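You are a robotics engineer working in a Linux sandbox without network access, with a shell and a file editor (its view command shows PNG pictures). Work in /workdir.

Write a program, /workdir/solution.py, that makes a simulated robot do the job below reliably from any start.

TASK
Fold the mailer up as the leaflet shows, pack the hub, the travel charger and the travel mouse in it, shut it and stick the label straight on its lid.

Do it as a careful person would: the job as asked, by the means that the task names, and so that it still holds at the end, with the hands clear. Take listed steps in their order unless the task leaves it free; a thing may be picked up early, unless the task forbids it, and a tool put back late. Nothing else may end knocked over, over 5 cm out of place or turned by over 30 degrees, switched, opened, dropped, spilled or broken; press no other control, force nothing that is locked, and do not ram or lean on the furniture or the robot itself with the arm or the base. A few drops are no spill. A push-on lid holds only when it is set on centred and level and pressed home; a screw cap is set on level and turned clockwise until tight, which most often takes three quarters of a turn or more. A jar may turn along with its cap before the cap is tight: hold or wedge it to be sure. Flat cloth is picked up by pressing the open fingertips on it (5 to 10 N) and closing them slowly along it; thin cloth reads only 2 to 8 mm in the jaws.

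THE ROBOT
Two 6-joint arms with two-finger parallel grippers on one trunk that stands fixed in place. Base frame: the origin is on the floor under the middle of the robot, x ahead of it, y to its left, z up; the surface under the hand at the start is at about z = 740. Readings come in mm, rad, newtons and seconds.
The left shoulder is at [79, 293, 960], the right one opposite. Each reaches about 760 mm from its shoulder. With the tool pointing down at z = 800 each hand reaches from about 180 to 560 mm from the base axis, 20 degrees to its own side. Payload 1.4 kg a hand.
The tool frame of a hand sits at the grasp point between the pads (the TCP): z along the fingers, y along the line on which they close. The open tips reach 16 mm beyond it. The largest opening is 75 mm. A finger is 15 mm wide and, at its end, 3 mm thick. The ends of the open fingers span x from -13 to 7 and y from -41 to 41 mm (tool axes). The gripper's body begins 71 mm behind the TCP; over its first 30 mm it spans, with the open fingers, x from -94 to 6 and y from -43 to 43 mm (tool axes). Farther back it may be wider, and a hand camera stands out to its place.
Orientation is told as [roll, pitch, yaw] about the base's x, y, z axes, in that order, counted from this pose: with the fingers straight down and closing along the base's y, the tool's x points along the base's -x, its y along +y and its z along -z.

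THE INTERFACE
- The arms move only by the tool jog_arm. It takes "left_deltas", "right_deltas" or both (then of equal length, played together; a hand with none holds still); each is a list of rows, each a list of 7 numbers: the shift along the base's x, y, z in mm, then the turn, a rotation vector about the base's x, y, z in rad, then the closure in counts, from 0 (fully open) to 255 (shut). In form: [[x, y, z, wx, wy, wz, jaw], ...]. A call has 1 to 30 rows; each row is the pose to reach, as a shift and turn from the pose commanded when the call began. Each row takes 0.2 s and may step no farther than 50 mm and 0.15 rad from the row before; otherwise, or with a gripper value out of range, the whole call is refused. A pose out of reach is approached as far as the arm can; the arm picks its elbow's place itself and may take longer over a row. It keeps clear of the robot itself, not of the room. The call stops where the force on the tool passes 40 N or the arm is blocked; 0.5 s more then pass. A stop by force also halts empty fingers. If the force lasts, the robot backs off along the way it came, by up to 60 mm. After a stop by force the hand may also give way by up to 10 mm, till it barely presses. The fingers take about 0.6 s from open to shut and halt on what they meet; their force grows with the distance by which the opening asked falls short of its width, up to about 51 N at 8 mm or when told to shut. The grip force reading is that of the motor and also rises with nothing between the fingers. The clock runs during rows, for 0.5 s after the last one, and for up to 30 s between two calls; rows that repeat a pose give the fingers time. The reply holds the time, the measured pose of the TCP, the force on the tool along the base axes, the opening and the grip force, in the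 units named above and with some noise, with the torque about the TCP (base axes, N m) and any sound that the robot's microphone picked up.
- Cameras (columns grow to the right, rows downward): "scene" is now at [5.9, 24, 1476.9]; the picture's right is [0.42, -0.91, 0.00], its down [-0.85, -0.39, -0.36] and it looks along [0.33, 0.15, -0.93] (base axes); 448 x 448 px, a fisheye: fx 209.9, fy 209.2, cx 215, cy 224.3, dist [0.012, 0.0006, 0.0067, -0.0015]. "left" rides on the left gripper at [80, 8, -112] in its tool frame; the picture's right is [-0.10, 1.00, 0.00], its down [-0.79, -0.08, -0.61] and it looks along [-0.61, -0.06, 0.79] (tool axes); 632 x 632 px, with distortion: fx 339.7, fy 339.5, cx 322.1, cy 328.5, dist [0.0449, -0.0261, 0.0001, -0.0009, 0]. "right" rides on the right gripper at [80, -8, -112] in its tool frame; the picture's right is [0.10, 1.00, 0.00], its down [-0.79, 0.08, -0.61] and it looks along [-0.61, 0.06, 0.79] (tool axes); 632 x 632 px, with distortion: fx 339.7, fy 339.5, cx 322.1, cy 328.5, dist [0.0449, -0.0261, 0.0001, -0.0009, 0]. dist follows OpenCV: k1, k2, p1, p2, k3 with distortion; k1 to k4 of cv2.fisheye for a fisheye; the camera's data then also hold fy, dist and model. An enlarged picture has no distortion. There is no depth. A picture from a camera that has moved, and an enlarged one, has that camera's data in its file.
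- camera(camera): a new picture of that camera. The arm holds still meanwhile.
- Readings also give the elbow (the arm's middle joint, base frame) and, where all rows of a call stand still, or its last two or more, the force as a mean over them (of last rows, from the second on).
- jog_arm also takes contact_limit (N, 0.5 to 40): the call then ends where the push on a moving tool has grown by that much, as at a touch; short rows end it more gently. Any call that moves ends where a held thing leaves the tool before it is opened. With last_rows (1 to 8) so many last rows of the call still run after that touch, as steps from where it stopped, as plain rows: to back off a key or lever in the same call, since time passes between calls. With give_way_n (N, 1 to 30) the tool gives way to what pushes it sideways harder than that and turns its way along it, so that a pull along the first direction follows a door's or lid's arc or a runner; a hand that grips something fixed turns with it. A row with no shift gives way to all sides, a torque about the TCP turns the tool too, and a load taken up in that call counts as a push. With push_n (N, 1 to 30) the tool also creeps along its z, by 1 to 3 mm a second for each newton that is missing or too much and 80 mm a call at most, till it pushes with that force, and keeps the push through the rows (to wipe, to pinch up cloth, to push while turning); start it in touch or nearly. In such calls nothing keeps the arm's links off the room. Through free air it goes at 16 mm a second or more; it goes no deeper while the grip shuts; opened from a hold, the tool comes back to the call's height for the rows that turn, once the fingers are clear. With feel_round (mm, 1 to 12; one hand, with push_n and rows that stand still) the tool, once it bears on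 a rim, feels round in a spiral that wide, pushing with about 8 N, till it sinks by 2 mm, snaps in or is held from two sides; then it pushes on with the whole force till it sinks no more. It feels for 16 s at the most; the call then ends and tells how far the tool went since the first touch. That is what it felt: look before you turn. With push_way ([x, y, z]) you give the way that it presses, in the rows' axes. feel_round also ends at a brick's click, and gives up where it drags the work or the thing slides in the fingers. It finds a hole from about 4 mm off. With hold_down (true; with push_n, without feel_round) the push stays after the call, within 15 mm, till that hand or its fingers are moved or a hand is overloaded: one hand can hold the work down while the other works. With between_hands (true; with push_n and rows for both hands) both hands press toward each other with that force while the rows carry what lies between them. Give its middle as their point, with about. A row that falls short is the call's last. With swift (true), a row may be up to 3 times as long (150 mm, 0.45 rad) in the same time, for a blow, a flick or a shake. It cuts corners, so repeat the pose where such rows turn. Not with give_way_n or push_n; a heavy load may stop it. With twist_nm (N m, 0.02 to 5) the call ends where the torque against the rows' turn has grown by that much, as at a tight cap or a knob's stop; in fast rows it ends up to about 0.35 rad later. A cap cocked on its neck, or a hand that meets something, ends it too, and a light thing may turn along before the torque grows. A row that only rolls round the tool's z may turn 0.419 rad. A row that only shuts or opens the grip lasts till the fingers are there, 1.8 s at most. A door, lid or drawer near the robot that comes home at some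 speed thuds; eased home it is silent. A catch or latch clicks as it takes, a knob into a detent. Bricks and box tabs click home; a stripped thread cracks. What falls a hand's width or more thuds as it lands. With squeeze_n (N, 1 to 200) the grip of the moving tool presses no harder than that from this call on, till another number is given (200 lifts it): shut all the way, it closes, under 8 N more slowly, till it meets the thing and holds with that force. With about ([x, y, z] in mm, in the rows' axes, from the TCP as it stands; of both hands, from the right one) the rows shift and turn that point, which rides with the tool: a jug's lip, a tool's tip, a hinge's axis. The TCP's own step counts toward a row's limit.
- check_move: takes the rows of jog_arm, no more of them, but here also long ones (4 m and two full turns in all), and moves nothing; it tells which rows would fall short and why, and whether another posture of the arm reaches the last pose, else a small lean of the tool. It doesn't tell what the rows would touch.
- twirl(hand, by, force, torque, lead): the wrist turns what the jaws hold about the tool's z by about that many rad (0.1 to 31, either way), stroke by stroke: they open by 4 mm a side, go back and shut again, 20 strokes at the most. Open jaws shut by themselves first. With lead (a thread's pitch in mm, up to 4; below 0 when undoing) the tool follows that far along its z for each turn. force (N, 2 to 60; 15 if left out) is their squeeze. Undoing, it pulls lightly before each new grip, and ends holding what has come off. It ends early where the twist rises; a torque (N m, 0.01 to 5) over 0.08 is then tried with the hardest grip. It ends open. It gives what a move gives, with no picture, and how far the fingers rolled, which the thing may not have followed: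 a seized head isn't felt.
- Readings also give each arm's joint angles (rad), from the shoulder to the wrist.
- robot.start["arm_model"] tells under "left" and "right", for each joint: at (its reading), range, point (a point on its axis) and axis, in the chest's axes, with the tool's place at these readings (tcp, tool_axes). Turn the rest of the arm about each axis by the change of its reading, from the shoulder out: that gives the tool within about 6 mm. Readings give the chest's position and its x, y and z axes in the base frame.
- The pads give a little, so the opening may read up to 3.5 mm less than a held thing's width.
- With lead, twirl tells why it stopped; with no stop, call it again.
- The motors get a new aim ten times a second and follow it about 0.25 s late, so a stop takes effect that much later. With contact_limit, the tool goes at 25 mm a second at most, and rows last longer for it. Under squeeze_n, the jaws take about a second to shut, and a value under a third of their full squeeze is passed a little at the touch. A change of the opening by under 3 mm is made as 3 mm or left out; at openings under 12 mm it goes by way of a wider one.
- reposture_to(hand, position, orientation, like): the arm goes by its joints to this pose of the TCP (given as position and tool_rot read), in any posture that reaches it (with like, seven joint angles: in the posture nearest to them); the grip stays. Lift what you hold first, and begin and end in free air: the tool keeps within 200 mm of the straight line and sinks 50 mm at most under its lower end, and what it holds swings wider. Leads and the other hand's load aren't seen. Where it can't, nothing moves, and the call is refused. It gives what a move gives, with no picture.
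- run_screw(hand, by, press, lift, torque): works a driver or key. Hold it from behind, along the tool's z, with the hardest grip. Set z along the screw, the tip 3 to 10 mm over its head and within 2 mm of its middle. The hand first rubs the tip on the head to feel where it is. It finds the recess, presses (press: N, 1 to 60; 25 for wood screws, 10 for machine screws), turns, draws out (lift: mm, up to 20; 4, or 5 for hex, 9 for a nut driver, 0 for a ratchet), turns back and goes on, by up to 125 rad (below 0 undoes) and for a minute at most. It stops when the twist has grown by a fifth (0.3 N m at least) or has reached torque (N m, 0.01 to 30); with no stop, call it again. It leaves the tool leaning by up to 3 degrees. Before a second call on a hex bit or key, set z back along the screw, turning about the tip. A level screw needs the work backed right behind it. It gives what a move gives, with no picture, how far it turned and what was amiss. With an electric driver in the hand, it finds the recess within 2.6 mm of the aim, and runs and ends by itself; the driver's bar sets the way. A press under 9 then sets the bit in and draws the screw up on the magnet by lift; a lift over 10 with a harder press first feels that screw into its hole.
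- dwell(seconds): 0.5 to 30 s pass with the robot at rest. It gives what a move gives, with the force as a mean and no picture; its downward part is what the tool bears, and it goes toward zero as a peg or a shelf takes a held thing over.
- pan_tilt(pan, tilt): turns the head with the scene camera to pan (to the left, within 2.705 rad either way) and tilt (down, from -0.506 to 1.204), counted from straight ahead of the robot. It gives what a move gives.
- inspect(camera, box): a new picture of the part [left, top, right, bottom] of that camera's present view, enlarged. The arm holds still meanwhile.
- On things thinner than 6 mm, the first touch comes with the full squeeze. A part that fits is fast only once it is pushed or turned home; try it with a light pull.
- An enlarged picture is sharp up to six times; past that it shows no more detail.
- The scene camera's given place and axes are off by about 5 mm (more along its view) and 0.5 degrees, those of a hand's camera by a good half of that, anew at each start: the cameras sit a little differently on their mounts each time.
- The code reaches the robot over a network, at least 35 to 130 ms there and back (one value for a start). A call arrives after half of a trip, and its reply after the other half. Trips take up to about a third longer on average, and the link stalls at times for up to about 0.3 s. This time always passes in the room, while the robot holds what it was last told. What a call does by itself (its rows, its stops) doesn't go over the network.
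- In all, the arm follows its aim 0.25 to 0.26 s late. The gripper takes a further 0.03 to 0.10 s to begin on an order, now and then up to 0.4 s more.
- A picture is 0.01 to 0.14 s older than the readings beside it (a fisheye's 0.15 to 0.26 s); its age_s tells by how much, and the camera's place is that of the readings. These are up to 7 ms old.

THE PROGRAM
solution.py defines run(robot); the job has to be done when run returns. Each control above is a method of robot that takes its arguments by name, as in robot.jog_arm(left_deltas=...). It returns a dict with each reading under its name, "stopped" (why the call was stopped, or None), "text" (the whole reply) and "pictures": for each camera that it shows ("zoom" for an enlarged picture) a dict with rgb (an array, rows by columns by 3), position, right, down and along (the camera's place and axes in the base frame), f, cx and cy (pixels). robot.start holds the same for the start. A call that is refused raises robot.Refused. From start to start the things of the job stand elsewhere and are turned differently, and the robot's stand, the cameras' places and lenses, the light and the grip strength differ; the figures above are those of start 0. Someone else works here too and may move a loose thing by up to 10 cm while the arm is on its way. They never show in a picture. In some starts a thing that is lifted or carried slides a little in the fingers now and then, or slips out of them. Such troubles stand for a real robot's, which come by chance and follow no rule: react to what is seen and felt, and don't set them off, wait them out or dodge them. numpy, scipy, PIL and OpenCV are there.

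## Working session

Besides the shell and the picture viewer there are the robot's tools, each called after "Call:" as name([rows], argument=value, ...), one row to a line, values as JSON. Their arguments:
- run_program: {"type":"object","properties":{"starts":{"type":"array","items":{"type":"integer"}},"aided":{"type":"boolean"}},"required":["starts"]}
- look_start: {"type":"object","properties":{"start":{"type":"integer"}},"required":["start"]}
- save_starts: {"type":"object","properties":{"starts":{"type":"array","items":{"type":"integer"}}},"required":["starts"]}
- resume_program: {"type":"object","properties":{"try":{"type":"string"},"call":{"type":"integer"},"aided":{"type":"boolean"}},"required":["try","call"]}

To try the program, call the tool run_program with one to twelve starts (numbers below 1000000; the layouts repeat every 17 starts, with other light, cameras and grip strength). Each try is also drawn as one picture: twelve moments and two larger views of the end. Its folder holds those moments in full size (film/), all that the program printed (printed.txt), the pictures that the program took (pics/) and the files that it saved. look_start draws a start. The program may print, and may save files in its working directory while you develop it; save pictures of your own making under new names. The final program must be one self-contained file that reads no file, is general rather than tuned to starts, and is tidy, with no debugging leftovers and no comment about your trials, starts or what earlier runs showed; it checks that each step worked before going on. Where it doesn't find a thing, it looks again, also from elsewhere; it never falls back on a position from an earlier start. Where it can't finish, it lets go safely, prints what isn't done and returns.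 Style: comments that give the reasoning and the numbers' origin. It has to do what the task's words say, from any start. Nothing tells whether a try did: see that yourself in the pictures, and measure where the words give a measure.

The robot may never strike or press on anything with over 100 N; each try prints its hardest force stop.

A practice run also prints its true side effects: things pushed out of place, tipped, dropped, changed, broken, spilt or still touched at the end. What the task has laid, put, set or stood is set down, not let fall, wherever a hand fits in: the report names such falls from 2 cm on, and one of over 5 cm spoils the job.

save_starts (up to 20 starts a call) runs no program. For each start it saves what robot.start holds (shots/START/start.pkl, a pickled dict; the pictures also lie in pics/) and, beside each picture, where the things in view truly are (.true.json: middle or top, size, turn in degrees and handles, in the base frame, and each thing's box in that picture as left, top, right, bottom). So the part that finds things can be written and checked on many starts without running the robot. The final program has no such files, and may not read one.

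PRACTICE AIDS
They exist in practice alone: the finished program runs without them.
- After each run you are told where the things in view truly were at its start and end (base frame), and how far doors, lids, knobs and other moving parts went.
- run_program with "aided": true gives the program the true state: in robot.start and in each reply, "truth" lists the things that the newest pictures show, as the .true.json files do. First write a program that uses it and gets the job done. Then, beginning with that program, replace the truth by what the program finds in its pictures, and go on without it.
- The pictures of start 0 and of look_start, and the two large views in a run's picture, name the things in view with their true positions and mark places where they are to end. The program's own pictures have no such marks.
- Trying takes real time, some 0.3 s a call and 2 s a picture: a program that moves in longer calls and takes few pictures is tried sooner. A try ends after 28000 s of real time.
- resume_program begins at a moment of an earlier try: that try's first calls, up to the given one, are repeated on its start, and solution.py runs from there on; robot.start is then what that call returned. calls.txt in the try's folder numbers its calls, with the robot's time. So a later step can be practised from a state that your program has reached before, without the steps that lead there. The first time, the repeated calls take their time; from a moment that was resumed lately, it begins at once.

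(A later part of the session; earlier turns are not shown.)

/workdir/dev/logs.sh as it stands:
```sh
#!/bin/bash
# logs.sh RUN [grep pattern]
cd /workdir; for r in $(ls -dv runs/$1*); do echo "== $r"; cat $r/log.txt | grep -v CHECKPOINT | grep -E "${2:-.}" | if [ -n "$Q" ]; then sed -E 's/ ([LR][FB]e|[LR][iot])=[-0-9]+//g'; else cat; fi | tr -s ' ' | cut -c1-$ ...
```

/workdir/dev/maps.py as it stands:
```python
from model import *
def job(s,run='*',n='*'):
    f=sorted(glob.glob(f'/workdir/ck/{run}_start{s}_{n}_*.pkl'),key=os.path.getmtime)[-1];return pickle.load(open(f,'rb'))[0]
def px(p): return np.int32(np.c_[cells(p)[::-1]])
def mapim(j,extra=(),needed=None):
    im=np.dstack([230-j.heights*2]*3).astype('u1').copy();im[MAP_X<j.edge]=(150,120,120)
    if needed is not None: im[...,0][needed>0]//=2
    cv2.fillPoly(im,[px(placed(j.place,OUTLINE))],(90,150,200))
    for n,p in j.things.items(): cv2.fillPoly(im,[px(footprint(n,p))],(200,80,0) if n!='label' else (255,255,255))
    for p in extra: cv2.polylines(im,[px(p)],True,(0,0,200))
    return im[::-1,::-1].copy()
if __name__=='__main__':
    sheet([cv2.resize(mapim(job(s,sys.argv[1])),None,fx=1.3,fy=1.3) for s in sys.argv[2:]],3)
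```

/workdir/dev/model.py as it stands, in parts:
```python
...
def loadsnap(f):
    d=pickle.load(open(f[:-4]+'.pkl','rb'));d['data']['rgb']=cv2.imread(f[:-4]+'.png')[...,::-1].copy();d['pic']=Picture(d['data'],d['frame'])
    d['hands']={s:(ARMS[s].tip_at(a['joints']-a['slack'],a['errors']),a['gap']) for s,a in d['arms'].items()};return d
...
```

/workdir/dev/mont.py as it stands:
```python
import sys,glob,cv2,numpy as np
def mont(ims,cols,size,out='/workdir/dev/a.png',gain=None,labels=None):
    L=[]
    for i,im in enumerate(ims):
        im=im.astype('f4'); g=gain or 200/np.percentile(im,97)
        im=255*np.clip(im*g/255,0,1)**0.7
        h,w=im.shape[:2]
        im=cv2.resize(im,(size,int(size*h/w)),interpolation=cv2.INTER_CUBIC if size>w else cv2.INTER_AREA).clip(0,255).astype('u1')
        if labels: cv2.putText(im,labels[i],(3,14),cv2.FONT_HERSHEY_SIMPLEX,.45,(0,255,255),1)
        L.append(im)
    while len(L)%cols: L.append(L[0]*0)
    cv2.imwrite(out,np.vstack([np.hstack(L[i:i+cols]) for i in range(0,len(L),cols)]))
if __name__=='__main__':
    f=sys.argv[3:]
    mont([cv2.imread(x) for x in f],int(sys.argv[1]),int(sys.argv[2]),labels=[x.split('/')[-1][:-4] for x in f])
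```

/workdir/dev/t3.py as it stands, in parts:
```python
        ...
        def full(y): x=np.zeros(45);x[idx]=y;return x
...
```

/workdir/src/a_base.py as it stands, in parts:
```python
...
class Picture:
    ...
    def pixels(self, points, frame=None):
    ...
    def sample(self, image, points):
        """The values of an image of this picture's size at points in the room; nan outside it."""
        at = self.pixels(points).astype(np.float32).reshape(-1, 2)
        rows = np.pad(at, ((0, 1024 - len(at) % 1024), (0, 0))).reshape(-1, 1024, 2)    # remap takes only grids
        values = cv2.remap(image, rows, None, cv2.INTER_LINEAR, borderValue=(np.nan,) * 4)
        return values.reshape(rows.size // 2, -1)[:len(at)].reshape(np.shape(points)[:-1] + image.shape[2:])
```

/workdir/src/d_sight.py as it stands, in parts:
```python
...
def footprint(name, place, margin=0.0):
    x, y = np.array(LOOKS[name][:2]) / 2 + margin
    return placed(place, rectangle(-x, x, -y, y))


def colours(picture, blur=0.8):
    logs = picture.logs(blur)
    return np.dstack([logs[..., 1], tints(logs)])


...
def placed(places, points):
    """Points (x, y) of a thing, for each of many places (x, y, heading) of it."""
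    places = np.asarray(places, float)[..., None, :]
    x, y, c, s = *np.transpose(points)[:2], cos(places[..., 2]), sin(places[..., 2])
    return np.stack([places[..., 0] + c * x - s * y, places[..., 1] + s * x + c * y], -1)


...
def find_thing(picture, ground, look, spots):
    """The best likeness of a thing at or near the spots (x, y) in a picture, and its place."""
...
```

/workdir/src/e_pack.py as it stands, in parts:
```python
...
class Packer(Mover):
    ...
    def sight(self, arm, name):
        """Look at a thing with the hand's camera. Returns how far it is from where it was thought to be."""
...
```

Call:
run_program(starts=[1,2,4,5,6,7], aided=true)

```text
start 1: the program ran to its end; ended at 314 s after 207 calls; force stops 0; side effects: kit box front is still touched; kit box back is still touched; picture: runs/081_start1/film.png
truly, at the start (base frame, mm): mailer middle [419.0, 37.0, 741.0], turned -91.0 degrees; hub middle [558.0, 265.0, 748.0], turned -106.0 degrees; mailer inside top [423.0, 37.0, 743.0], turned -91.0 degrees; travel charger middle [346.0, -248.0, 751.0], turned -26.0 degrees; travel mouse middle [473.0, 427.0, 752.0], turned -119.0 degrees; label middle [657.0, -173.0, 815.0], turned -52.0 degrees; mailer right front ear middle [333.0, -86.0, 741.0], turned to -0.0 degrees (shut 90.0, open 0.0); mailer right wall top middle [416.0, -127.0, 741.0], turned to 0.0 degrees (shut 90.0, open 0.0); mailer right outer wall middle [417.0, -95.0, 741.0], turned to -0.0 degrees (shut 90.0, open 0.0); mailer right inner wall middle [416.0, -158.0, 741.0], turned to 0.0 degrees (shut 90.0, open 0.0); mailer left front ear middle [337.0, 163.0, 741.0], turned to -0.0 degrees (shut 90.0, open 0.0); mailer front wall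 middle [334.0, 39.0, 741.0], turned to 0.0 degrees (shut 90.0, open 0.0); mailer left outer wall middle [421.0, 169.0, 741.0], turned to -0.0 degrees (shut 90.0, open 0.0); mailer left wall top middle [421.0, 201.0, 741.0], turned to 0.0 degrees (shut 90.0, open 0.0); mailer left inner wall middle [421.0, 232.0, 741.0], turned to 0.0 degrees (shut 90.0, open 0.0); mailer right back ear middle [500.0, -89.0, 741.0], turned to 0.0 degrees (shut 90.0, open 0.0)
truly, at the end (base frame, mm): mailer middle [394.0, 7.0, 790.0], turned -85.0 degrees; mailer inside top [398.0, 7.0, 788.0], turned -85.0 degrees; travel mouse middle [473.0, 427.0, 752.0], turned -119.0 degrees; label middle [657.0, -173.0, 815.0], turned -52.0 degrees; mailer back wall middle [452.0, 12.0, 742.0], turned to 58.4 degrees (shut 90.0, open 0.0); mailer front wall middle [352.0, 4.0, 864.0], turned to 4.3 degrees (shut 90.0, open 0.0); mailer lid middle [535.0, 19.0, 741.0], turned to 0.4 degrees (shut 90.0, open 0.0); mailer right back ear middle [461.0, -113.0, 742.0], turned to 0.0 degrees (shut 90.0, open 0.0); mailer left front ear middle [343.0, 128.0, 863.0], turned to 0.0 degrees (shut 90.0, open 0.0); mailer right lid wing middle [545.0, -94.0, 742.0], turned to 0.1 degrees (shut 90.0, open 0.0); mailer right outer wall middle [406.0, -124.0, 791.0], turned to 1.3 degrees (shut 90.0, open 0.0); mailer left outer wall middle [384.0, 139.0, 791.0], turned to 1.2 degrees (shut 90.0, open 0.0); mailer right wall top middle [409.0, -156.0, 791.0], turned to -0.1 degrees (shut 90.0, open 0.0); mailer tuck flap middle [615.0, 25.0, 742.0], turned to 0.3 degrees (shut 90.0, open 0.0); mailer left wall top middle [382.0, 170.0, 791.0], turned to -0.1 degrees (shut 90.0, open 0.0); mailer right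 front ear middle [363.0, -121.0, 863.0], turned to 0.0 degrees (shut 90.0, open 0.0)
truly, parts that move: mailer right front ear turns from 90 (shut) to 0 (open) degrees: -0 at the start, -0 to -0 on the way, 0 at the end; mailer right wall top turns from 90 (shut) to 0 (open) degrees: 0 at the start, -0.1 to 0 on the way, -0.1 at the end; mailer right outer wall turns from 90 (shut) to 0 (open) degrees: -0 at the start, -0 to 2.3 on the way, 1.3 at the end; mailer right inner wall turns from 90 (shut) to 0 (open) degrees: 0 at the start, 0 to 0.1 on the way, 0.1 at the end; mailer left front ear turns from 90 (shut) to 0 (open) degrees: -0 at the start, -0 to -0 on the way, 0 at the end; mailer front wall turns from 90 (shut) to 0 (open) degrees: 0 at the start, 0 to 4.3 on the way, 4.3 at the end; mailer left outer wall turns from 90 (shut) to 0 (open) degrees: -0 at the start, -0 to 2.2 on the way, 1.2 at the end; mailer left wall top turns from 90 (shut) to 0 (open) degrees: 0 at the start, -0.1 to 0 on the way, -0.1 at the end

start 2: the program ran to its end; ended at 278 s after 199 calls; force stops 0; side effects: none; picture: runs/081_start2/film.png
truly, at the start (base frame, mm): mailer middle [435.0, 22.0, 741.0], turned 164.0 degrees; hub middle [351.0, 223.0, 748.0], turned -82.0 degrees; mailer inside top [434.0, 18.0, 743.0], turned 164.0 degrees; travel charger middle [322.0, -296.0, 751.0], turned -152.0 degrees; travel mouse middle [535.0, 248.0, 752.0], turned -135.0 degrees; label middle [488.0, -443.0, 815.0], turned -71.0 degrees; mailer right outer wall middle [308.0, 57.0, 741.0], turned to -0.0 degrees (shut 90.0, open 0.0); mailer tuck flap middle [367.0, -217.0, 741.0], turned to -0.0 degrees (shut 90.0, open 0.0); mailer right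 wall top middle [277.0, 66.0, 741.0], turned to 0.0 degrees (shut 90.0, open 0.0); mailer right front ear middle [337.0, 136.0, 741.0], turned to -0.0 degrees (shut 90.0, open 0.0); mailer right inner wall middle [247.0, 74.0, 741.0], turned to 0.0 degrees (shut 90.0, open 0.0); mailer lid middle [389.0, -141.0, 741.0], turned to -0.0 degrees (shut 90.0, open 0.0); mailer right back ear middle [292.0, -25.0, 741.0], turned to 0.0 degrees (shut 90.0, open 0.0); mailer right lid wing middle [280.0, -111.0, 741.0], turned to 0.0 degrees (shut 90.0, open 0.0); mailer front wall middle [458.0, 103.0, 741.0], turned to 0.0 degrees (shut 90.0, open 0.0); mailer left lid wing middle [497.0, -172.0, 741.0], turned to 0.0 degrees (shut 90.0, open 0.0)
truly, at the end (base frame, mm): mailer middle [236.0, -7.0, 742.0], turned -91.0 degrees; hub middle [429.0, 342.0, 748.0], turned -34.0 degrees; mailer inside top [240.0, -7.0, 743.0], turned -91.0 degrees; travel charger middle [293.0, -338.0, 751.0], turned -141.0 degrees; travel mouse middle [544.0, 253.0, 752.0], turned -98.0 degrees; label middle [488.0, -443.0, 815.0], turned -71.0 degrees; mailer left inner wall middle [240.0, 188.0, 742.0], turned to 0.1 degrees (shut 90.0, open 0.0); mailer right inner wall middle [231.0, -202.0, 742.0], turned to 0.0 degrees (shut 90.0, open 0.0); mailer left wall top middle [240.0, 157.0, 742.0], turned to -0.1 degrees (shut 90.0, open 0.0); orange clip caddy middle [290.0, 350.0, 759.0], turned -84.0 degrees; mailer right wall top middle [231.0, -171.0, 742.0], turned to 0.1 degrees (shut 90.0, open 0.0); mailer left outer wall middle [239.0, 125.0, 742.0], turned to -0.0 degrees (shut 90.0, open 0.0); mailer right outer wall middle [232.0, -139.0, 742.0], turned to 0.0 degrees (shut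 90.0, open 0.0); mailer right back ear middle [316.0, -134.0, 742.0], turned to 0.0 degrees (shut 90.0, open 0.0); mailer left back ear middle [322.0, 116.0, 742.0], turned to 0.0 degrees (shut 90.0, open 0.0); mailer right lid wing middle [402.0, -124.0, 742.0], turned to 0.0 degrees (shut 90.0, open 0.0)
truly, parts that move: mailer right outer wall turns from 90 (shut) to 0 (open) degrees: -0 at the start, -0 to -0 on the way, 0 at the end; mailer tuck flap turns from 90 (shut) to 0 (open) degrees: -0 at the start, -0 to -0 on the way, 0 at the end; mailer right wall top turns from 90 (shut) to 0 (open) degrees: 0 at the start, 0 to 0.1 on the way, 0.1 at the end; mailer right front ear turns from 90 (shut) to 0 (open) degrees: -0 at the start, -0 to 0.1 on the way, 0.1 at the end; mailer right inner wall turns from 90 (shut) to 0 (open) degrees: 0 at the start, 0 to 0 on the way, 0 at the end; mailer lid turns from 90 (shut) to 0 (open) degrees: -0 at the start, -0 to -0 on the way, 0 at the end; mailer right back ear turns from 90 (shut) to 0 (open) degrees: 0 at the start, 0 to 0 on the way, 0 at the end; mailer right lid wing turns from 90 (shut) to 0 (open) degrees: 0 at the start, 0 to 0 on the way, 0 at the end

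start 4: the program ran to its end; ended at 643 s after 411 calls; force stops 0; side effects: none; picture: runs/081_start4/film.png
truly, at the start (base frame, mm): mailer middle [394.0, -4.0, 741.0], turned -104.0 degrees; hub middle [432.0, 314.0, 748.0], turned 101.0 degrees; mailer inside top [397.0, -5.0, 743.0], turned -104.0 degrees; travel charger middle [374.0, -386.0, 751.0], turned -171.0 degrees; travel mouse middle [529.0, 340.0, 752.0], turned -67.0 degrees; label middle [494.0, -256.0, 815.0], turned -119.0 degrees; mailer right front ear middle [282.0, -105.0, 741.0], turned to -0.0 degrees (shut 90.0, open 0.0); mailer right outer wall middle [361.0, -132.0, 741.0], turned to -0.0 degrees (shut 90.0, open 0.0); mailer right wall top middle [354.0, -163.0, 741.0], turned to 0.0 degrees (shut 90.0, open 0.0); mailer right inner wall middle [346.0, -194.0, 741.0], turned to 0.0 degrees (shut 90.0, open 0.0); mailer right back ear middle [444.0, -146.0, 741.0], turned to 0.0 degrees (shut 90.0, open 0.0); mailer front wall middle [311.0, 16.0, 741.0], turned to 0.0 degrees (shut 90.0, open 0.0); orange clip caddy middle [340.0, 400.0, 759.0], turned -84.0 degrees; mailer back wall middle [476.0, -25.0, 741.0], turned to -0.0 degrees (shut 90.0, open 0.0); mailer right lid wing middle [531.0, -155.0, 741.0], turned to 0.0 degrees (shut 90.0, open 0.0); label feeder middle [526.0, -274.0, 777.0], turned -119.0 degrees
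truly, at the end (base frame, mm): mailer middle [365.0, -9.0, 741.0], turned -93.0 degrees; hub middle [394.0, -52.0, 751.0], turned 87.0 degrees; mailer inside top [369.0, -10.0, 743.0], turned -93.0 degrees; travel charger middle [347.0, -52.0, 763.0], turned -93.0 degrees; travel mouse middle [529.0, 340.0, 752.0], turned -67.0 degrees; label middle [494.0, -256.0, 815.0], turned -119.0 degrees; orange clip caddy middle [340.0, 400.0, 759.0], turned -84.0 degrees; mailer right lid wing middle [411.0, -125.0, 854.0], turned to 0.1 degrees (shut 90.0, open 0.0); label feeder middle [526.0, -274.0, 777.0], turned -119.0 degrees; mailer right wall top middle [360.0, -109.0, 799.0], turned to 81.4 degrees (shut 90.0, open 0.0); mailer left lid wing middle [424.0, 101.0, 854.0], turned to -1.3 degrees (shut 90.0, open 0.0); mailer right outer wall middle [360.0, -113.0, 770.0], turned to 89.6 degrees (shut 90.0, open 0.0); mailer right inner wall middle [360.0, -106.0, 772.0], turned to 97.8 degrees (shut 90.0, open 0.0); mailer left wall top middle [370.0, 91.0, 799.0], turned to 80.9 degrees (shut 90.0, open 0.0); mailer left outer wall middle [371.0, 94.0, 770.0], turned to 89.6 degrees (shut 90.0, open 0.0); mailer left inner wall middle [370.0, 87.0, 772.0], turned to 98.3 degrees (shut 90.0, open 0.0)
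truly, parts that move: mailer right front ear turns from 90 (shut) to 0 (open) degrees: -0 at the start, -8.2 to 146.6 on the way, 89.5 at the end; mailer right outer wall turns from 90 (shut) to 0 (open) degrees: -0 at the start, -0 to 90.4 on the way, 89.6 at the end; mailer right wall top turns from 90 (shut) to 0 (open) degrees: 0 at the start, -0.2 to 98.6 on the way, 81.4 at the end; mailer right inner wall turns from 90 (shut) to 0 (open) degrees: 0 at the start, 0 to 111.5 on the way, 97.8 at the end; mailer right back ear turns from 90 (shut) to 0 (open) degrees: 0 at the start, -4.8 to 141.8 on the way, 89.5 at the end; mailer front wall turns from 90 (shut) to 0 (open) degrees: 0 at the start, 0 to 145.6 on the way, 89.8 at the end; mailer back wall turns from 90 (shut) to 0 (open) degrees: -0 at the start, -0.9 to 89.3 on the way, 89.3 at the end; mailer right lid wing turns from 90 (shut) to 0 (open) degrees: 0 at the start, 0 to 0.2 on the way, 0.1 at the end

start 5: the program ran to its end; ended at 342 s after 220 calls; force stops 0; side effects: none; picture: runs/081_start5/film.png
truly, at the start (base frame, mm): mailer middle [480.0, 81.0, 741.0], turned 146.0 degrees; hub middle [422.0, 401.0, 748.0], turned 172.0 degrees; mailer inside top [477.0, 77.0, 743.0], turned 146.0 degrees; travel charger middle [316.0, -321.0, 751.0], turned -165.0 degrees; travel mouse middle [503.0, 289.0, 752.0], turned 77.0 degrees; label middle [515.0, -237.0, 815.0], turned -97.0 degrees; mailer right inner wall middle [317.0, 189.0, 741.0], turned to 0.0 degrees (shut 90.0, open 0.0); mailer right wall top middle [343.0, 172.0, 741.0], turned to 0.0 degrees (shut 90.0, open 0.0); mailer right outer wall middle [370.0, 154.0, 741.0], turned to -0.0 degrees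 (shut 90.0, open 0.0); mailer right front ear middle [422.0, 220.0, 741.0], turned to -0.0 degrees (shut 90.0, open 0.0); mailer right back ear middle [329.0, 80.0, 741.0], turned to 0.0 degrees (shut 90.0, open 0.0); orange clip caddy middle [290.0, 400.0, 759.0], turned -84.0 degrees; mailer tuck flap middle [342.0, -126.0, 741.0], turned to -0.0 degrees (shut 90.0, open 0.0); mailer right lid wing middle [292.0, 2.0, 741.0], turned to 0.0 degrees (shut 90.0, open 0.0); mailer front wall middle [527.0, 151.0, 741.0], turned to 0.0 degrees (shut 90.0, open 0.0); mailer lid middle [386.0, -60.0, 741.0], turned to -0.0 degrees (shut 90.0, open 0.0)
truly, at the end (base frame, mm): mailer middle [240.0, -13.0, 742.0], turned -90.0 degrees; hub middle [422.0, 401.0, 748.0], turned 172.0 degrees; mailer inside top [244.0, -13.0, 743.0], turned -90.0 degrees; travel charger middle [370.0, -435.0, 751.0], turned -74.0 degrees; travel mouse middle [503.0, 461.0, 752.0], turned 72.0 degrees; label middle [515.0, -237.0, 815.0], turned -97.0 degrees; mailer left inner wall middle [240.0, 182.0, 742.0], turned to 0.0 degrees (shut 90.0, open 0.0); mailer right inner wall middle [239.0, -208.0, 742.0], turned to 0.1 degrees (shut 90.0, open 0.0); mailer left wall top middle [240.0, 151.0, 742.0], turned to -0.0 degrees (shut 90.0, open 0.0); mailer right wall top middle [239.0, -177.0, 742.0], turned to -0.1 degrees (shut 90.0, open 0.0); mailer left outer wall middle [240.0, 119.0, 742.0], turned to 0.0 degrees (shut 90.0, open 0.0); mailer right outer wall middle [239.0, -145.0, 742.0], turned to 0.0 degrees (shut 90.0, open 0.0); mailer left back ear middle [324.0, 111.0, 742.0], turned to 0.0 degrees (shut 90.0, open 0.0); orange clip caddy middle [290.0, 400.0, 759.0], turned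 -84.0 degrees; mailer right back ear middle [323.0, -138.0, 742.0], turned to 0.0 degrees (shut 90.0, open 0.0); mailer left lid wing middle [410.0, 99.0, 742.0], turned to 0.0 degrees (shut 90.0, open 0.0)
truly, parts that move: mailer right inner wall turns from 90 (shut) to 0 (open) degrees: 0 at the start, 0 to 0.1 on the way, 0.1 at the end; mailer right wall top turns from 90 (shut) to 0 (open) degrees: 0 at the start, -0.1 to 0 on the way, -0.1 at the end; mailer right outer wall turns from 90 (shut) to 0 (open) degrees: -0 at the start, -0 to -0 on the way, 0 at the end; mailer right front ear turns from 90 (shut) to 0 (open) degrees: -0 at the start, -0 to 0.1 on the way, 0.1 at the end; mailer right back ear turns from 90 (shut) to 0 (open) degrees: 0 at the start, 0 to 0 on the way, 0 at the end; mailer tuck flap turns from 90 (shut) to 0 (open) degrees: -0 at the start, -0 to -0 on the way, 0 at the end; mailer right lid wing turns from 90 (shut) to 0 (open) degrees: 0 at the start, 0 to 0 on the way, 0 at the end; mailer front wall turns from 90 (shut) to 0 (open) degrees: 0 at the start, -0.1 to 0 on the way, 0 at the end

start 6: the program ran to its end; ended at 975 s after 526 calls; force stops 0; side effects: none; picture: runs/081_start6/film.png
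truly, at the start (base frame, mm): mailer middle [457.0, -67.0, 741.0], turned -159.0 degrees; hub middle [565.0, 141.0, 748.0], turned -79.0 degrees; mailer inside top [459.0, -71.0, 743.0], turned -159.0 degrees; travel charger middle [391.0, -544.0, 751.0], turned 140.0 degrees; travel mouse middle [327.0, 118.0, 752.0], turned -66.0 degrees; label middle [643.0, -379.0, 815.0], turned -118.0 degrees; mailer right front ear middle [310.0, -35.0, 741.0], turned to -0.0 degrees (shut 90.0, open 0.0); mailer front wall middle [426.0, 12.0, 741.0], turned to 0.0 degrees (shut 90.0, open 0.0); mailer right outer wall middle [334.0, -115.0, 741.0], turned to -0.0 degrees (shut 90.0, open 0.0); mailer right wall top middle [304.0, -127.0, 741.0], turned to 0.0 degrees (shut 90.0, open 0.0); mailer right inner wall middle [275.0, -138.0, 741.0], turned to 0.0 degrees (shut 90.0, open 0.0); orange clip caddy middle [340.0, 250.0, 759.0], turned -84.0 degrees; mailer right back ear middle [371.0, -190.0, 741.0], turned to 0.0 degrees (shut 90.0, open 0.0); mailer left front ear middle [543.0, 56.0, 741.0], turned to -0.0 degrees (shut 90.0, open 0.0); mailer back wall middle [488.0, -146.0, 741.0], turned to -0.0 degrees (shut 90.0, open 0.0); mailer left outer wall middle [580.0, -19.0, 741.0], turned to -0.0 degrees (shut 90.0, open 0.0)
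truly, at the end (base frame, mm): mailer middle [349.0, 29.0, 741.0], turned -85.0 degrees; hub middle [387.0, -8.0, 751.0], turned -83.0 degrees; travel charger middle [333.0, -16.0, 754.0], turned -85.0 degrees; travel mouse middle [352.0, 73.0, 755.0], turned -87.0 degrees; label middle [362.0, 15.0, 801.0], turned -76.0 degrees; orange clip caddy middle [340.0, 250.0, 759.0], turned -84.0 degrees; mailer left wall top middle [341.0, 129.0, 799.0], turned to 81.0 degrees (shut 90.0, open 0.0); mailer right wall top middle [357.0, -71.0, 799.0], turned to 80.7 degrees (shut 90.0, open 0.0); mailer left outer wall middle [341.0, 132.0, 770.0], turned to 89.6 degrees (shut 90.0, open 0.0); mailer left lid wing middle [340.0, 121.0, 778.0], turned to 88.8 degrees (shut 90.0, open 0.0); mailer left inner wall middle [341.0, 125.0, 772.0], turned to 98.1 degrees (shut 90.0, open 0.0); mailer right outer wall middle [357.0, -74.0, 770.0], turned to 89.6 degrees (shut 90.0, open 0.0); mailer right lid wing middle [355.0, -63.0, 778.0], turned to 89.3 degrees (shut 90.0, open 0.0); mailer right inner wall middle [356.0, -67.0, 772.0], turned to 98.5 degrees (shut 90.0, open 0.0); mailer right back ear middle [388.0, -68.0, 768.0], turned to 89.5 degrees (shut 90.0, open 0.0); mailer lid middle [349.0, 29.0, 799.0], turned to 87.8 degrees (shut 90.0, open 0.0)
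truly, parts that move: mailer right front ear turns from 90 (shut) to 0 (open) degrees: -0 at the start, -16.1 to 146.8 on the way, 89.5 at the end; mailer front wall turns from 90 (shut) to 0 (open) degrees: 0 at the start, -0.1 to 143.7 on the way, 89.1 at the end; mailer right outer wall turns from 90 (shut) to 0 (open) degrees: -0 at the start, -0 to 90.5 on the way, 89.6 at the end; mailer right wall top turns from 90 (shut) to 0 (open) degrees: 0 at the start, -0.1 to 98.1 on the way, 80.7 at the end; mailer right inner wall turns from 90 (shut) to 0 (open) degrees: 0 at the start, 0 to 111.9 on the way, 98.5 at the end; mailer right back ear turns from 90 (shut) to 0 (open) degrees: 0 at the start, -1 to 144 on the way, 89.5 at the end; mailer left front ear turns from 90 (shut) to 0 (open) degrees: -0 at the start, -4.1 to 144.9 on the way, 89.5 at the end; mailer back wall turns from 90 (shut) to 0 (open) degrees: -0 at the start, -0.5 to 91.4 on the way, 91.3 at the end

start 7: the program ran to its end; ended at 826 s after 445 calls; force stops 0; side effects: none; picture: runs/081_start7/film.png
truly, at the start (base frame, mm): mailer middle [358.0, -92.0, 741.0], turned -104.0 degrees; hub middle [520.0, 311.0, 748.0], turned -163.0 degrees; mailer inside top [362.0, -93.0, 743.0], turned -104.0 degrees; travel charger middle [306.0, -412.0, 751.0], turned -144.0 degrees; travel mouse middle [523.0, 188.0, 752.0], turned -72.0 degrees; label middle [630.0, -369.0, 815.0], turned -87.0 degrees; orange clip caddy middle [340.0, 300.0, 759.0], turned -84.0 degrees; mailer right outer wall middle [326.0, -220.0, 741.0], turned to -0.0 degrees (shut 90.0, open 0.0); mailer right wall top middle [318.0, -250.0, 741.0], turned to 0.0 degrees (shut 90.0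, open 0.0); mailer right inner wall middle [311.0, -281.0, 741.0], turned to 0.0 degrees (shut 90.0, open 0.0); mailer right front ear middle [247.0, -192.0, 741.0], turned to -0.0 degrees (shut 90.0, open 0.0); mailer right back ear middle [409.0, -233.0, 741.0], turned to 0.0 degrees (shut 90.0, open 0.0); mailer front wall middle [276.0, -71.0, 741.0], turned to 0.0 degrees (shut 90.0, open 0.0); mailer back wall middle [441.0, -112.0, 741.0], turned to -0.0 degrees (shut 90.0, open 0.0); mailer right lid wing middle [495.0, -242.0, 741.0], turned to 0.0 degrees (shut 90.0, open 0.0); mailer lid middle [522.0, -133.0, 741.0], turned to -0.0 degrees (shut 90.0, open 0.0)
truly, at the end (base frame, mm): mailer middle [355.0, -11.0, 741.0], turned -90.0 degrees; travel charger middle [339.0, -53.0, 754.0], turned -91.0 degrees; travel mouse middle [361.0, 34.0, 755.0], turned -95.0 degrees; label middle [365.0, -24.0, 801.0], turned -80.0 degrees; mailer left wall top middle [356.0, 89.0, 799.0], turned to 81.4 degrees (shut 90.0, open 0.0); mailer right wall top middle [355.0, -111.0, 799.0], turned to 81.8 degrees (shut 90.0, open 0.0); orange clip caddy middle [340.0, 300.0, 759.0], turned -84.0 degrees; mailer left outer wall middle [356.0, 92.0, 770.0], turned to 89.6 degrees (shut 90.0, open 0.0); mailer right outer wall middle [355.0, -115.0, 770.0], turned to 89.6 degrees (shut 90.0, open 0.0); mailer left lid wing middle [355.0, 81.0, 778.0], turned to 88.8 degrees (shut 90.0, open 0.0); mailer left inner wall middle [356.0, 85.0, 772.0], turned to 97.8 degrees (shut 90.0, open 0.0); mailer right lid wing middle [354.0, -104.0, 778.0], turned to 88.9 degrees (shut 90.0, open 0.0); mailer right inner wall middle [355.0, -108.0, 771.0], turned to 97.4 degrees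 (shut 90.0, open 0.0); mailer lid middle [356.0, -11.0, 799.0], turned to 87.9 degrees (shut 90.0, open 0.0); mailer tuck flap middle [301.0, -11.0, 775.0], turned to 91.7 degrees (shut 90.0, open 0.0); mailer front wall middle [298.0, -11.0, 770.0], turned to 89.1 degrees (shut 90.0, open 0.0)
truly, parts that move: mailer right outer wall turns from 90 (shut) to 0 (open) degrees: -0 at the start, -0 to 90.4 on the way, 89.6 at the end; mailer right wall top turns from 90 (shut) to 0 (open) degrees: 0 at the start, -0.2 to 98.6 on the way, 81.8 at the end; mailer right inner wall turns from 90 (shut) to 0 (open) degrees: 0 at the start, 0 to 105.2 on the way, 97.4 at the end; mailer right front ear turns from 90 (shut) to 0 (open) degrees: -0 at the start, -6.8 to 151.4 on the way, 89.5 at the end; mailer right back ear turns from 90 (shut) to 0 (open) degrees: 0 at the start, -5 to 141.8 on the way, 89.5 at the end; mailer front wall turns from 90 (shut) to 0 (open) degrees: 0 at the start, -0.1 to 144.6 on the way, 89.1 at the end; mailer back wall turns from 90 (shut) to 0 (open) degrees: -0 at the start, -1.2 to 91.4 on the way, 91.3 at the end; mailer right lid wing turns from 90 (shut) to 0 (open) degrees: 0 at the start, -1.8 to 145.6 on the way, 88.9 at the end
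```

```bash
cd /workdir && Q=1 W=190 T=9 dev/logs.sh '081_start[1245]' 'survey|tipped|under|prised|gripped|EXC|exc|down|over:' | cut -c1-260; Q=1 W=160 T=11 dev/logs.sh '081_start[67]'
```

```text
== runs/081_start1
[168] survey [340. 6.5 -6.2] err[ 0. -1. 0.2] 0.99 floor:2 back:14 | box 336,12,742 h-6 B~13 F~-0
[181] survey [354.5 2.5 -1.4] err[-0.5 -0.9 -0. ] 0.99 floor:2 back:14 | box 351,8,742 h-1 B~13 F~-0
[182] survey [355. 2. -1.4] err[ 0. -1.4 -0. ] 0.99 floor:2 back:14 | box 351,8,742 h-1 B~13 F~-0
[183] survey [354.5 2.5 -1.4] err[-0.5 -0.9 -0. ] 0.99 floor:2 back:14 | box 351,8,742 h-1 B~13 F~-0
[195] survey [370.5 -1. 4.2] err[-0.4 -1.3 -0.4] 0.99 floor:2 back:14 | box 367,5,742 h5 B~13 F~-0
[201] under: box 369,5,754 h5 TILT 13 B=13 F~13 | l off [-0.1 -0.1 -0.2] F [-1 0 1] g71.8
EXC Stuck('a move ended early: out of reach') [('sol', 4), ('har', 141), ('i_j', 61), ('f_f', 135), ('f_f', 80), ('f_f', 40), ('c_a', 228), ('c_a', 222)]
[207] exc: box 394,7,790 h5 TILT 59 B=58 F=4
[207] exc: box 394,7,790 h5 TILT 59 B=58 F=4 | l off [-0.3 -0.4 0.1] F [-1 0 0] g19.8 | r off [ 0.5 -0.7 0.2] F [ 6 -2 6] g0.0
== runs/081_start2
[62] gripped: box 435,22,741 h-106 F~-0 | l off [0.1 1.2 0.4] F [0 0 1] g54.6
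[85] gripped: box 435,22,741 h-106 B~0 | r off [-0.1 -0. -1.3] F [0 0 0] g43.7
[107] gripped: box 435,22,741 h-106 B~0 F~-0 | l off [ 0.2 1.3 -0.2] F [-1 0 3] g33.5
EXC Stuck('a move ended early: out of reach') [('sol', 4), ('har', 141), ('i_j', 48), ('f_f', 56), ('e_m', 61), ('e_m', 57), ('c_a', 222)]
[199] exc: box 236,-7,742 h-1 B~0 F~-0
[199] exc: box 236,-7,742 h-1 B~0 F~-0 | l off [ 0. 0.4 -0. ] F [ 0 -1 0] g74.3 | r off [ 0. -0.3 -0. ] F [-1 0 0] g75.0
== runs/081_start4
[320] survey [363.5 -12. -3.2] err[ 1.4 -0.9 -0.1] 0.89 lid:8 | box 365,-9,741 h-3 B~89 F~90 Lw=-1
[327] survey [363.5 -12. -3.2] err[ 1.4 -0.9 -0.1] 0.88 lid:8 | box 365,-9,741 h-3 B~89 F~90 Lw=-1
[345] survey [363.5 -12. -3.2] err[ 1.4 -0.9 -0.1] 0.88 lid:8 | box 365,-9,741 h-3 B~89 F~90 Lw=-1
[362] survey [363.5 -12. -3.2] err[ 1.4 -0.9 -0.1] 0.89 lid:8 | box 365,-9,741 h-3 B~89 F~90 Lw=-1
[380] survey [363.5 -12. -3.2] err[ 1.4 -0.9 -0.1] 0.89 lid:8 | box 365,-9,741 h-3 B~89 F~90 Lw=-1
[398] survey [363.5 -12. -3.2] err[ 1.4 -0.9 -0.1] 0.88 lid:8 | box 365,-9,741 h-3 B~89 F~90 Lw=-1
EXC Stuck("the travel mouse doesn't get into the box") [('sol', 4), ('har', 141), ('i_j', 87), ('e_p', 182)]
[411] exc: box 365,-9,741 h-3 B~89 F~90 Lw=-1
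[411] exc: box 365,-9,741 h-3 B~89 F~90 Lw=-1 | l off [ 1.6 2.6 -3.2] F [ 0 0 -1] g74.4 | r off [ 3.3 2.3 -2.1] F [ 0 0 -1] g74.7
== runs/081_start5
[62] gripped: box 480,81,741 h-124 B~0 F~-0 | l off [0.7 1.1 0.2] F [0 0 1] g54.5
[85] gripped: box 480,81,741 h-124 B~0 F~-0 | r off [-0.5 0.8 -0.3] F [0 0 0] g43.6
EXC Stuck('a move ended early: out of reach') [('sol', 4), ('har', 141), ('i_j', 48), ('f_f', 56), ('e_m', 61), ('e_m', 57), ('c_a', 222)]
[218] exc: box 240,-13,742 h0 B~0 F~-0
[218] exc: box 240,-13,742 h0 B~0 F~-0 | l off [ 0.1 0.4 -0.1] F [1 1 0] g75.0 | r off [ 0. -0.4 -0. ] F [ 1 -2 1] g74.6
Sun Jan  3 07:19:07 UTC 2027
== runs/081_start6
[479] free: box 349,29,741 h5 B=91 F=89 Rw=90 lid=88 tuck=92
[484] survey [352.5 30. 4.8] err[ 1.9 0.6 -0.7] 0.97 lid:90 tuck:90 | box 349,29,741 h5 F~89 Lw=89 Rw=90
--- 12 the label [485] t=898.4
[485] note (1,0,55)
[488] sight label 0.58 [-1.4 -2.1 0. ] err[-2.9 -2.4 0.1]
[493] pinched: box 349,29,741 h5 B~91 F~89 Lw=89 lid=88 tuck=92 | r off [-0.5 -0.5 0.9] F [1 1 1] g0.4
[496] peeled: box 349,29,741 h5 B~91 F~89 Lw=89 lid=88 tuck=92 | r off [-0.2 -0.3 -3.3] F [-1 0 -2] g0.4
[498] near: box 349,29,741 h5 B=91 F=89 Lw=89 lid=88 tuck=92 | r off [-0.5 -0.1 0.1] F [-1 -1 0] g0.4
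[501] laid: box 349,29,741 h5 B=91 F=89 Lw=89 lid=88 tuck=92 | r off [ 2.1 -1. 5.1] F [0 0 3] g0.4
[506] out: box 349,29,741 h5 B=91 F=89 Rw=90 lid=88 tuck=92 | r off [-0.7 -1.7 -2.4] F [ 1 2 -1] g8.9 | l off [-0.8 0.5 3.8] F [-2 4 14] g0.0
[525] stuck: box 349,29,741 h5 B~91 F~89 Lw=89
== runs/081_start7
[398] free: box 356,-11,741 h0 B=91 F=89 Lw=89 Rw=89 lid=88 tuck=92
[403] survey [361.5 -10.5 0.4] err[ 0.2 -1.1 0.1] 0.97 lid:90 tuck:90 | box 356,-11,741 h0 F~89 Lw=89 Rw=89
--- 12 the label [404] t=749.6
[404] note (1,0,55)
[407] sight label 0.44 [-0.4 -3.4 0.3] err[-0.7 -3.1 0.5]
[412] pinched: box 356,-11,741 h0 B~91 F~89 Lw=89 lid=88 tuck=92 | r off [ 1.3 -0.4 0.4] F [4 0 0] g0.3
[415] peeled: box 356,-11,741 h0 B~91 F~89 Lw=89 lid=88 tuck=92 | r off [ 0.6 -0.2 -1.3] F [-1 0 -1] g0.3
[417] near: box 356,-11,741 h0 B=91 F=89 Lw=89 lid=88 tuck=92 | r off [ 0.5 -0.1 0.4] F [ 0 -1 1] g0.3
[420] laid: box 356,-11,741 h0 B=91 F=89 Lw=89 lid=88 tuck=92 | r off [ 1.1 -0.3 3.8] F [-1 -1 3] g0.3
[425] out: box 355,-11,741 h0 B=91 F=89 Rw=89 lid=88 tuck=92 | r off [-0.2 -0.4 -2.9] F [ 0 2 -1] g8.7 | l off [-1.5 0.9 3.6] F [-2 3 12] g0.0
[444] stuck: box 355,-11,741 h0 F~89 Lw=89 Rw=89
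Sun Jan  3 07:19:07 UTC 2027
```

```bash
cd /workdir && grep -h "#" runs/081_start[125]/log.txt | tail -4 | cut -c1-300; grep -E "sight|seek|down|gripped: .* g[345]" runs/081_start4/log.txt | tail -9 | sed -E 's/ ([LR][FB]e|[LR][iot])=[-0-9]+//g' | tr -s ' ' | cut -c1-150; grep -hE "tipped|prised|dragged" runs/081_start[17]/log.txt | tr -s ' ' | cut -c1-130; python3 dev/mont.py 4 330 runs/081_start6/snaps/*{peeled_r,laid_r,stuck}.png $(ls runs/081_start4/snaps/*sight.png | tail -1)
```

```text
   # 194 left hand out of reach, approached as far as the arm can: row 7 (row 7: the arm would meet the robot's body; short by 27.0 mm and 0.052 rad)
   # 194 right hand out of reach, approached as far as the arm can: row 7 (row 7: the arm would meet the robot's body; short by 31.0 mm and 0.052 rad)
   # 215 left hand out of reach, approached as far as the arm can: row 7 (row 7: the arm would meet the robot's body; short by 14.0 mm and 0.017 rad)
   # 215 right hand out of reach, approached as far as the arm can: row 7 (row 7: the arm would meet the robot's body; short by 16.0 mm and 0.035 rad)
[337] seek travel mouse (0.59,[522.9 336.4 25.4]) err[-4. -1.1 2.5]
[342] sight travel mouse 0.10 [-9. 12. 31.6] err[-13. 10.9 34.1]
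[355] seek travel mouse (0.59,[523. 336.4 25.6]) err[-3.9 -1.1 2.7]
[359] sight travel mouse 0.11 [-8.5 8. 24.1] err[-12.4 6.9 26.8]
[372] seek travel mouse (0.58,[522.6 336.4 26.4]) err[-4.3 -1.1 3.5]
[377] sight travel mouse 0.10 [-9.9 10.5 24.5] err[-14.2 9.4 28. ]
[390] seek travel mouse (0.59,[523. 336.3 25.4]) err[-3.9 -1.2 2.5]
[395] sight travel mouse 0.17 [-4.2 0.1 7.4] err[-8.1 -1.1 9.9]
[408] seek travel mouse (0.58,[523. 336. 25.4]) err[-3.9 -1.5 2.5]
[107] dragged [399.4 39.3 -0.3] [292.5 -10. 0. ]
[119] dragged [290.6 -8.4 0.3] [292.5 -10. 0. ]
[125] tipped: box 278,-5,758 h1 TILT 29 B~29 F~-29 | r off [ 0.5 -1.2 -2.8] F [-2 -1 4] g0.0
[134] prised: box 283,-7,741 h-1 B=36 F~-0 lid=11 | l off [ 3.9 7.7 -8.4] F [ 1 1 -2] g0.0
[154] dragged [319. 8.5 -10.6] [375. 0. 5.]
[168] dragged [340. 6.5 -6.2] [375. 0. 5.]
[183] dragged [354.5 2.5 -1.4] [375. 0. 5.]
[195] dragged [370.5 -1. 4.2] [375. 0. 5.]
[110] dragged [314.1 -30.5 -2.6] [295.5 -10. 0. ]
[123] dragged [296.3 -10.3 -0.6] [295.5 -10. 0. ]
[129] tipped: box 279,-13,759 h-4 TILT 31 B~30 F~-31 | l off [-0.4 2.7 -2.4] F [-1 1 3] g0.0
[138] prised: box 279,-5,741 h1 B=33 F~-0 lid=12 | r off [ 4.9 -5.1 -9.4] F [ 3 0 -2] g0.0
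[157] dragged [354. -9. 0.2] [355. -10. 0.]
```

View /workdir/dev/a.png

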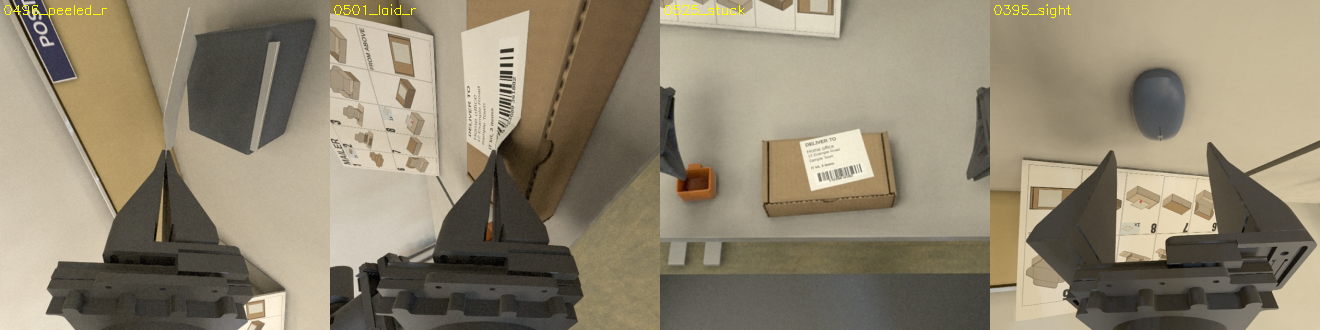

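```bash
cd /workdir/dev && sed -n '202,205p' ../runs/081_start1/calls.txt | cut -c1-200; grep -E "lag" ../runs/081_start1/log.txt | tr -s ' ' | tail -9 | tr '\n' ';'; cat > t31.py <<'E'
from maps import *
for f in sorted(glob.glob('/workdir/runs/08*/snaps/*sight.png')):
    d=loadsnap(f);p=d['pic'];c=colours(p)
    ts=[t for t in d['truth'] if t['name']=='travel mouse' and np.linalg.norm(p.pixels(t['centre'])-[316,230])<130]
    if not ts: continue
    t=ts[0];place=np.r_[t['centre'][:2],t['yaw']+90]
    around = footprint(t['name'], place, 30);around = np.c_[np.concatenate(np.linspace(around, np.roll(around, 1, 0), 8)), np.full(32, TABLE_Z)]
    seen = p.sample(c, around);seen = seen[seen[:, 0] > np.nanpercentile(seen[:, 0], 80) - 0.4]
    g = np.r_[np.median(seen[:, 0]), np.percentile(seen[:, 1:], 30, axis=0)]
    ins=p.sample(c,np.c_[placed(place,np.mgrid[-25:26:5,-12:13:4].reshape(2,-1).T),np.full(77,755)])-g
    sp=place[:2]+np.mgrid[-12:13:4,-12:13:4].reshape(2,-1).T
    print(f[14:24],f[-14:-10],*[np.round(100*np.percentile(ins,q,axis=0)) for q in(15,50,85)],fmt(find_thing(p,g,LOOKS[t['name']],sp)[0]))
E
python3 t31.py
```

```text
202 312.2 s jog_arm
203 313.0 s reposture_to
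204 313.8 s reposture_to
205 313.9 s inspect
[161] lag [ 0.6 1.2 -0. ] [-4.3 -1.7 0. ];[162] lag [ 0.5 0.7 -0. ] [-1.4 -0.3 0. ];[173] lag [0.5 2.5 0. ] [-4.8 -3.7 0. ];[174] lag [0.2 1.5 0. ] [-5.9 -2.6 0. ];[175] lag [0.4 1.3 0. ] [-4.8 -2. 0. ];[176] lag [0.2 1.3 0. ] [-4.1 -2.1 0. ];[189] lag [0.8 1.7 0. ] [12.5 1.2 0. ];[190] lag [1.1 1.7 0. ] [-1.4 -0.2 0. ];[191] lag [0.7 1.2 0. ] [-1.5 -0.3 0. ];080_start1 0323 [-83. -56. -22.] [-78. -52. -20.] [-63. -48. -17.] 0.43
080_start2 0060 [-98. -53. -21.] [-89. -50. -20.] [-79. -47. -17.] 0.42
080_start4 0060 [-93. -51. -19.] [-86. -45. -16.] [-76. -40. -14.] 0.44
080_start6 0061 [-91. -51. -19.] [-85. -48. -18.] [-80. -45. -16.] 0.50
081_start2 0060 [-99. -53. -21.] [-88. -50. -19.] [-79. -46. -17.] 0.42
081_start4 0277 [-88. -48. -18.] [-85. -43. -16.] [-82. -39. -13.] 0.40
081_start4 0324 [-111.  -47.  -17.] [-103.  -41.  -14.] [-96. -36. -12.] 0.16
081_start4 0342 [-110.  -48.  -17.] [-103.  -42.  -15.] [-98. -36. -12.] 0.15
081_start4 0359 [-110.  -47.  -17.] [-104.  -42.  -15.] [-96. -38. -12.] 0.17
081_start4 0377 [-110.  -48.  -18.] [-104.  -41.  -15.] [-96. -36. -12.] 0.14
081_start4 0395 [-110.  -48.  -18.] [-102.  -43.  -15.] [-95. -37. -13.] 0.17
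081_start5 0060 [-98. -53. -20.] [-88. -50. -18.] [-71. -42. -14.] 0.52
081_start6 0061 [-90. -50. -19.] [-86. -48. -18.] [-80. -45. -16.] 0.49
081_start6 0402 [-94. -54. -20.] [-88. -49. -17.] [-82. -42. -14.] 0.38
081_start7 0062 [-90. -53. -20.] [-84. -47. -17.] [-79. -41. -14.] 0.38
081_start7 0076 [-91. -53. -21.] [-84. -49. -18.] [-73. -44. -15.] 0.47
081_start7 0323 [-99. -49. -19.] [-89. -45. -16.] [-82. -40. -14.] 0.31
```

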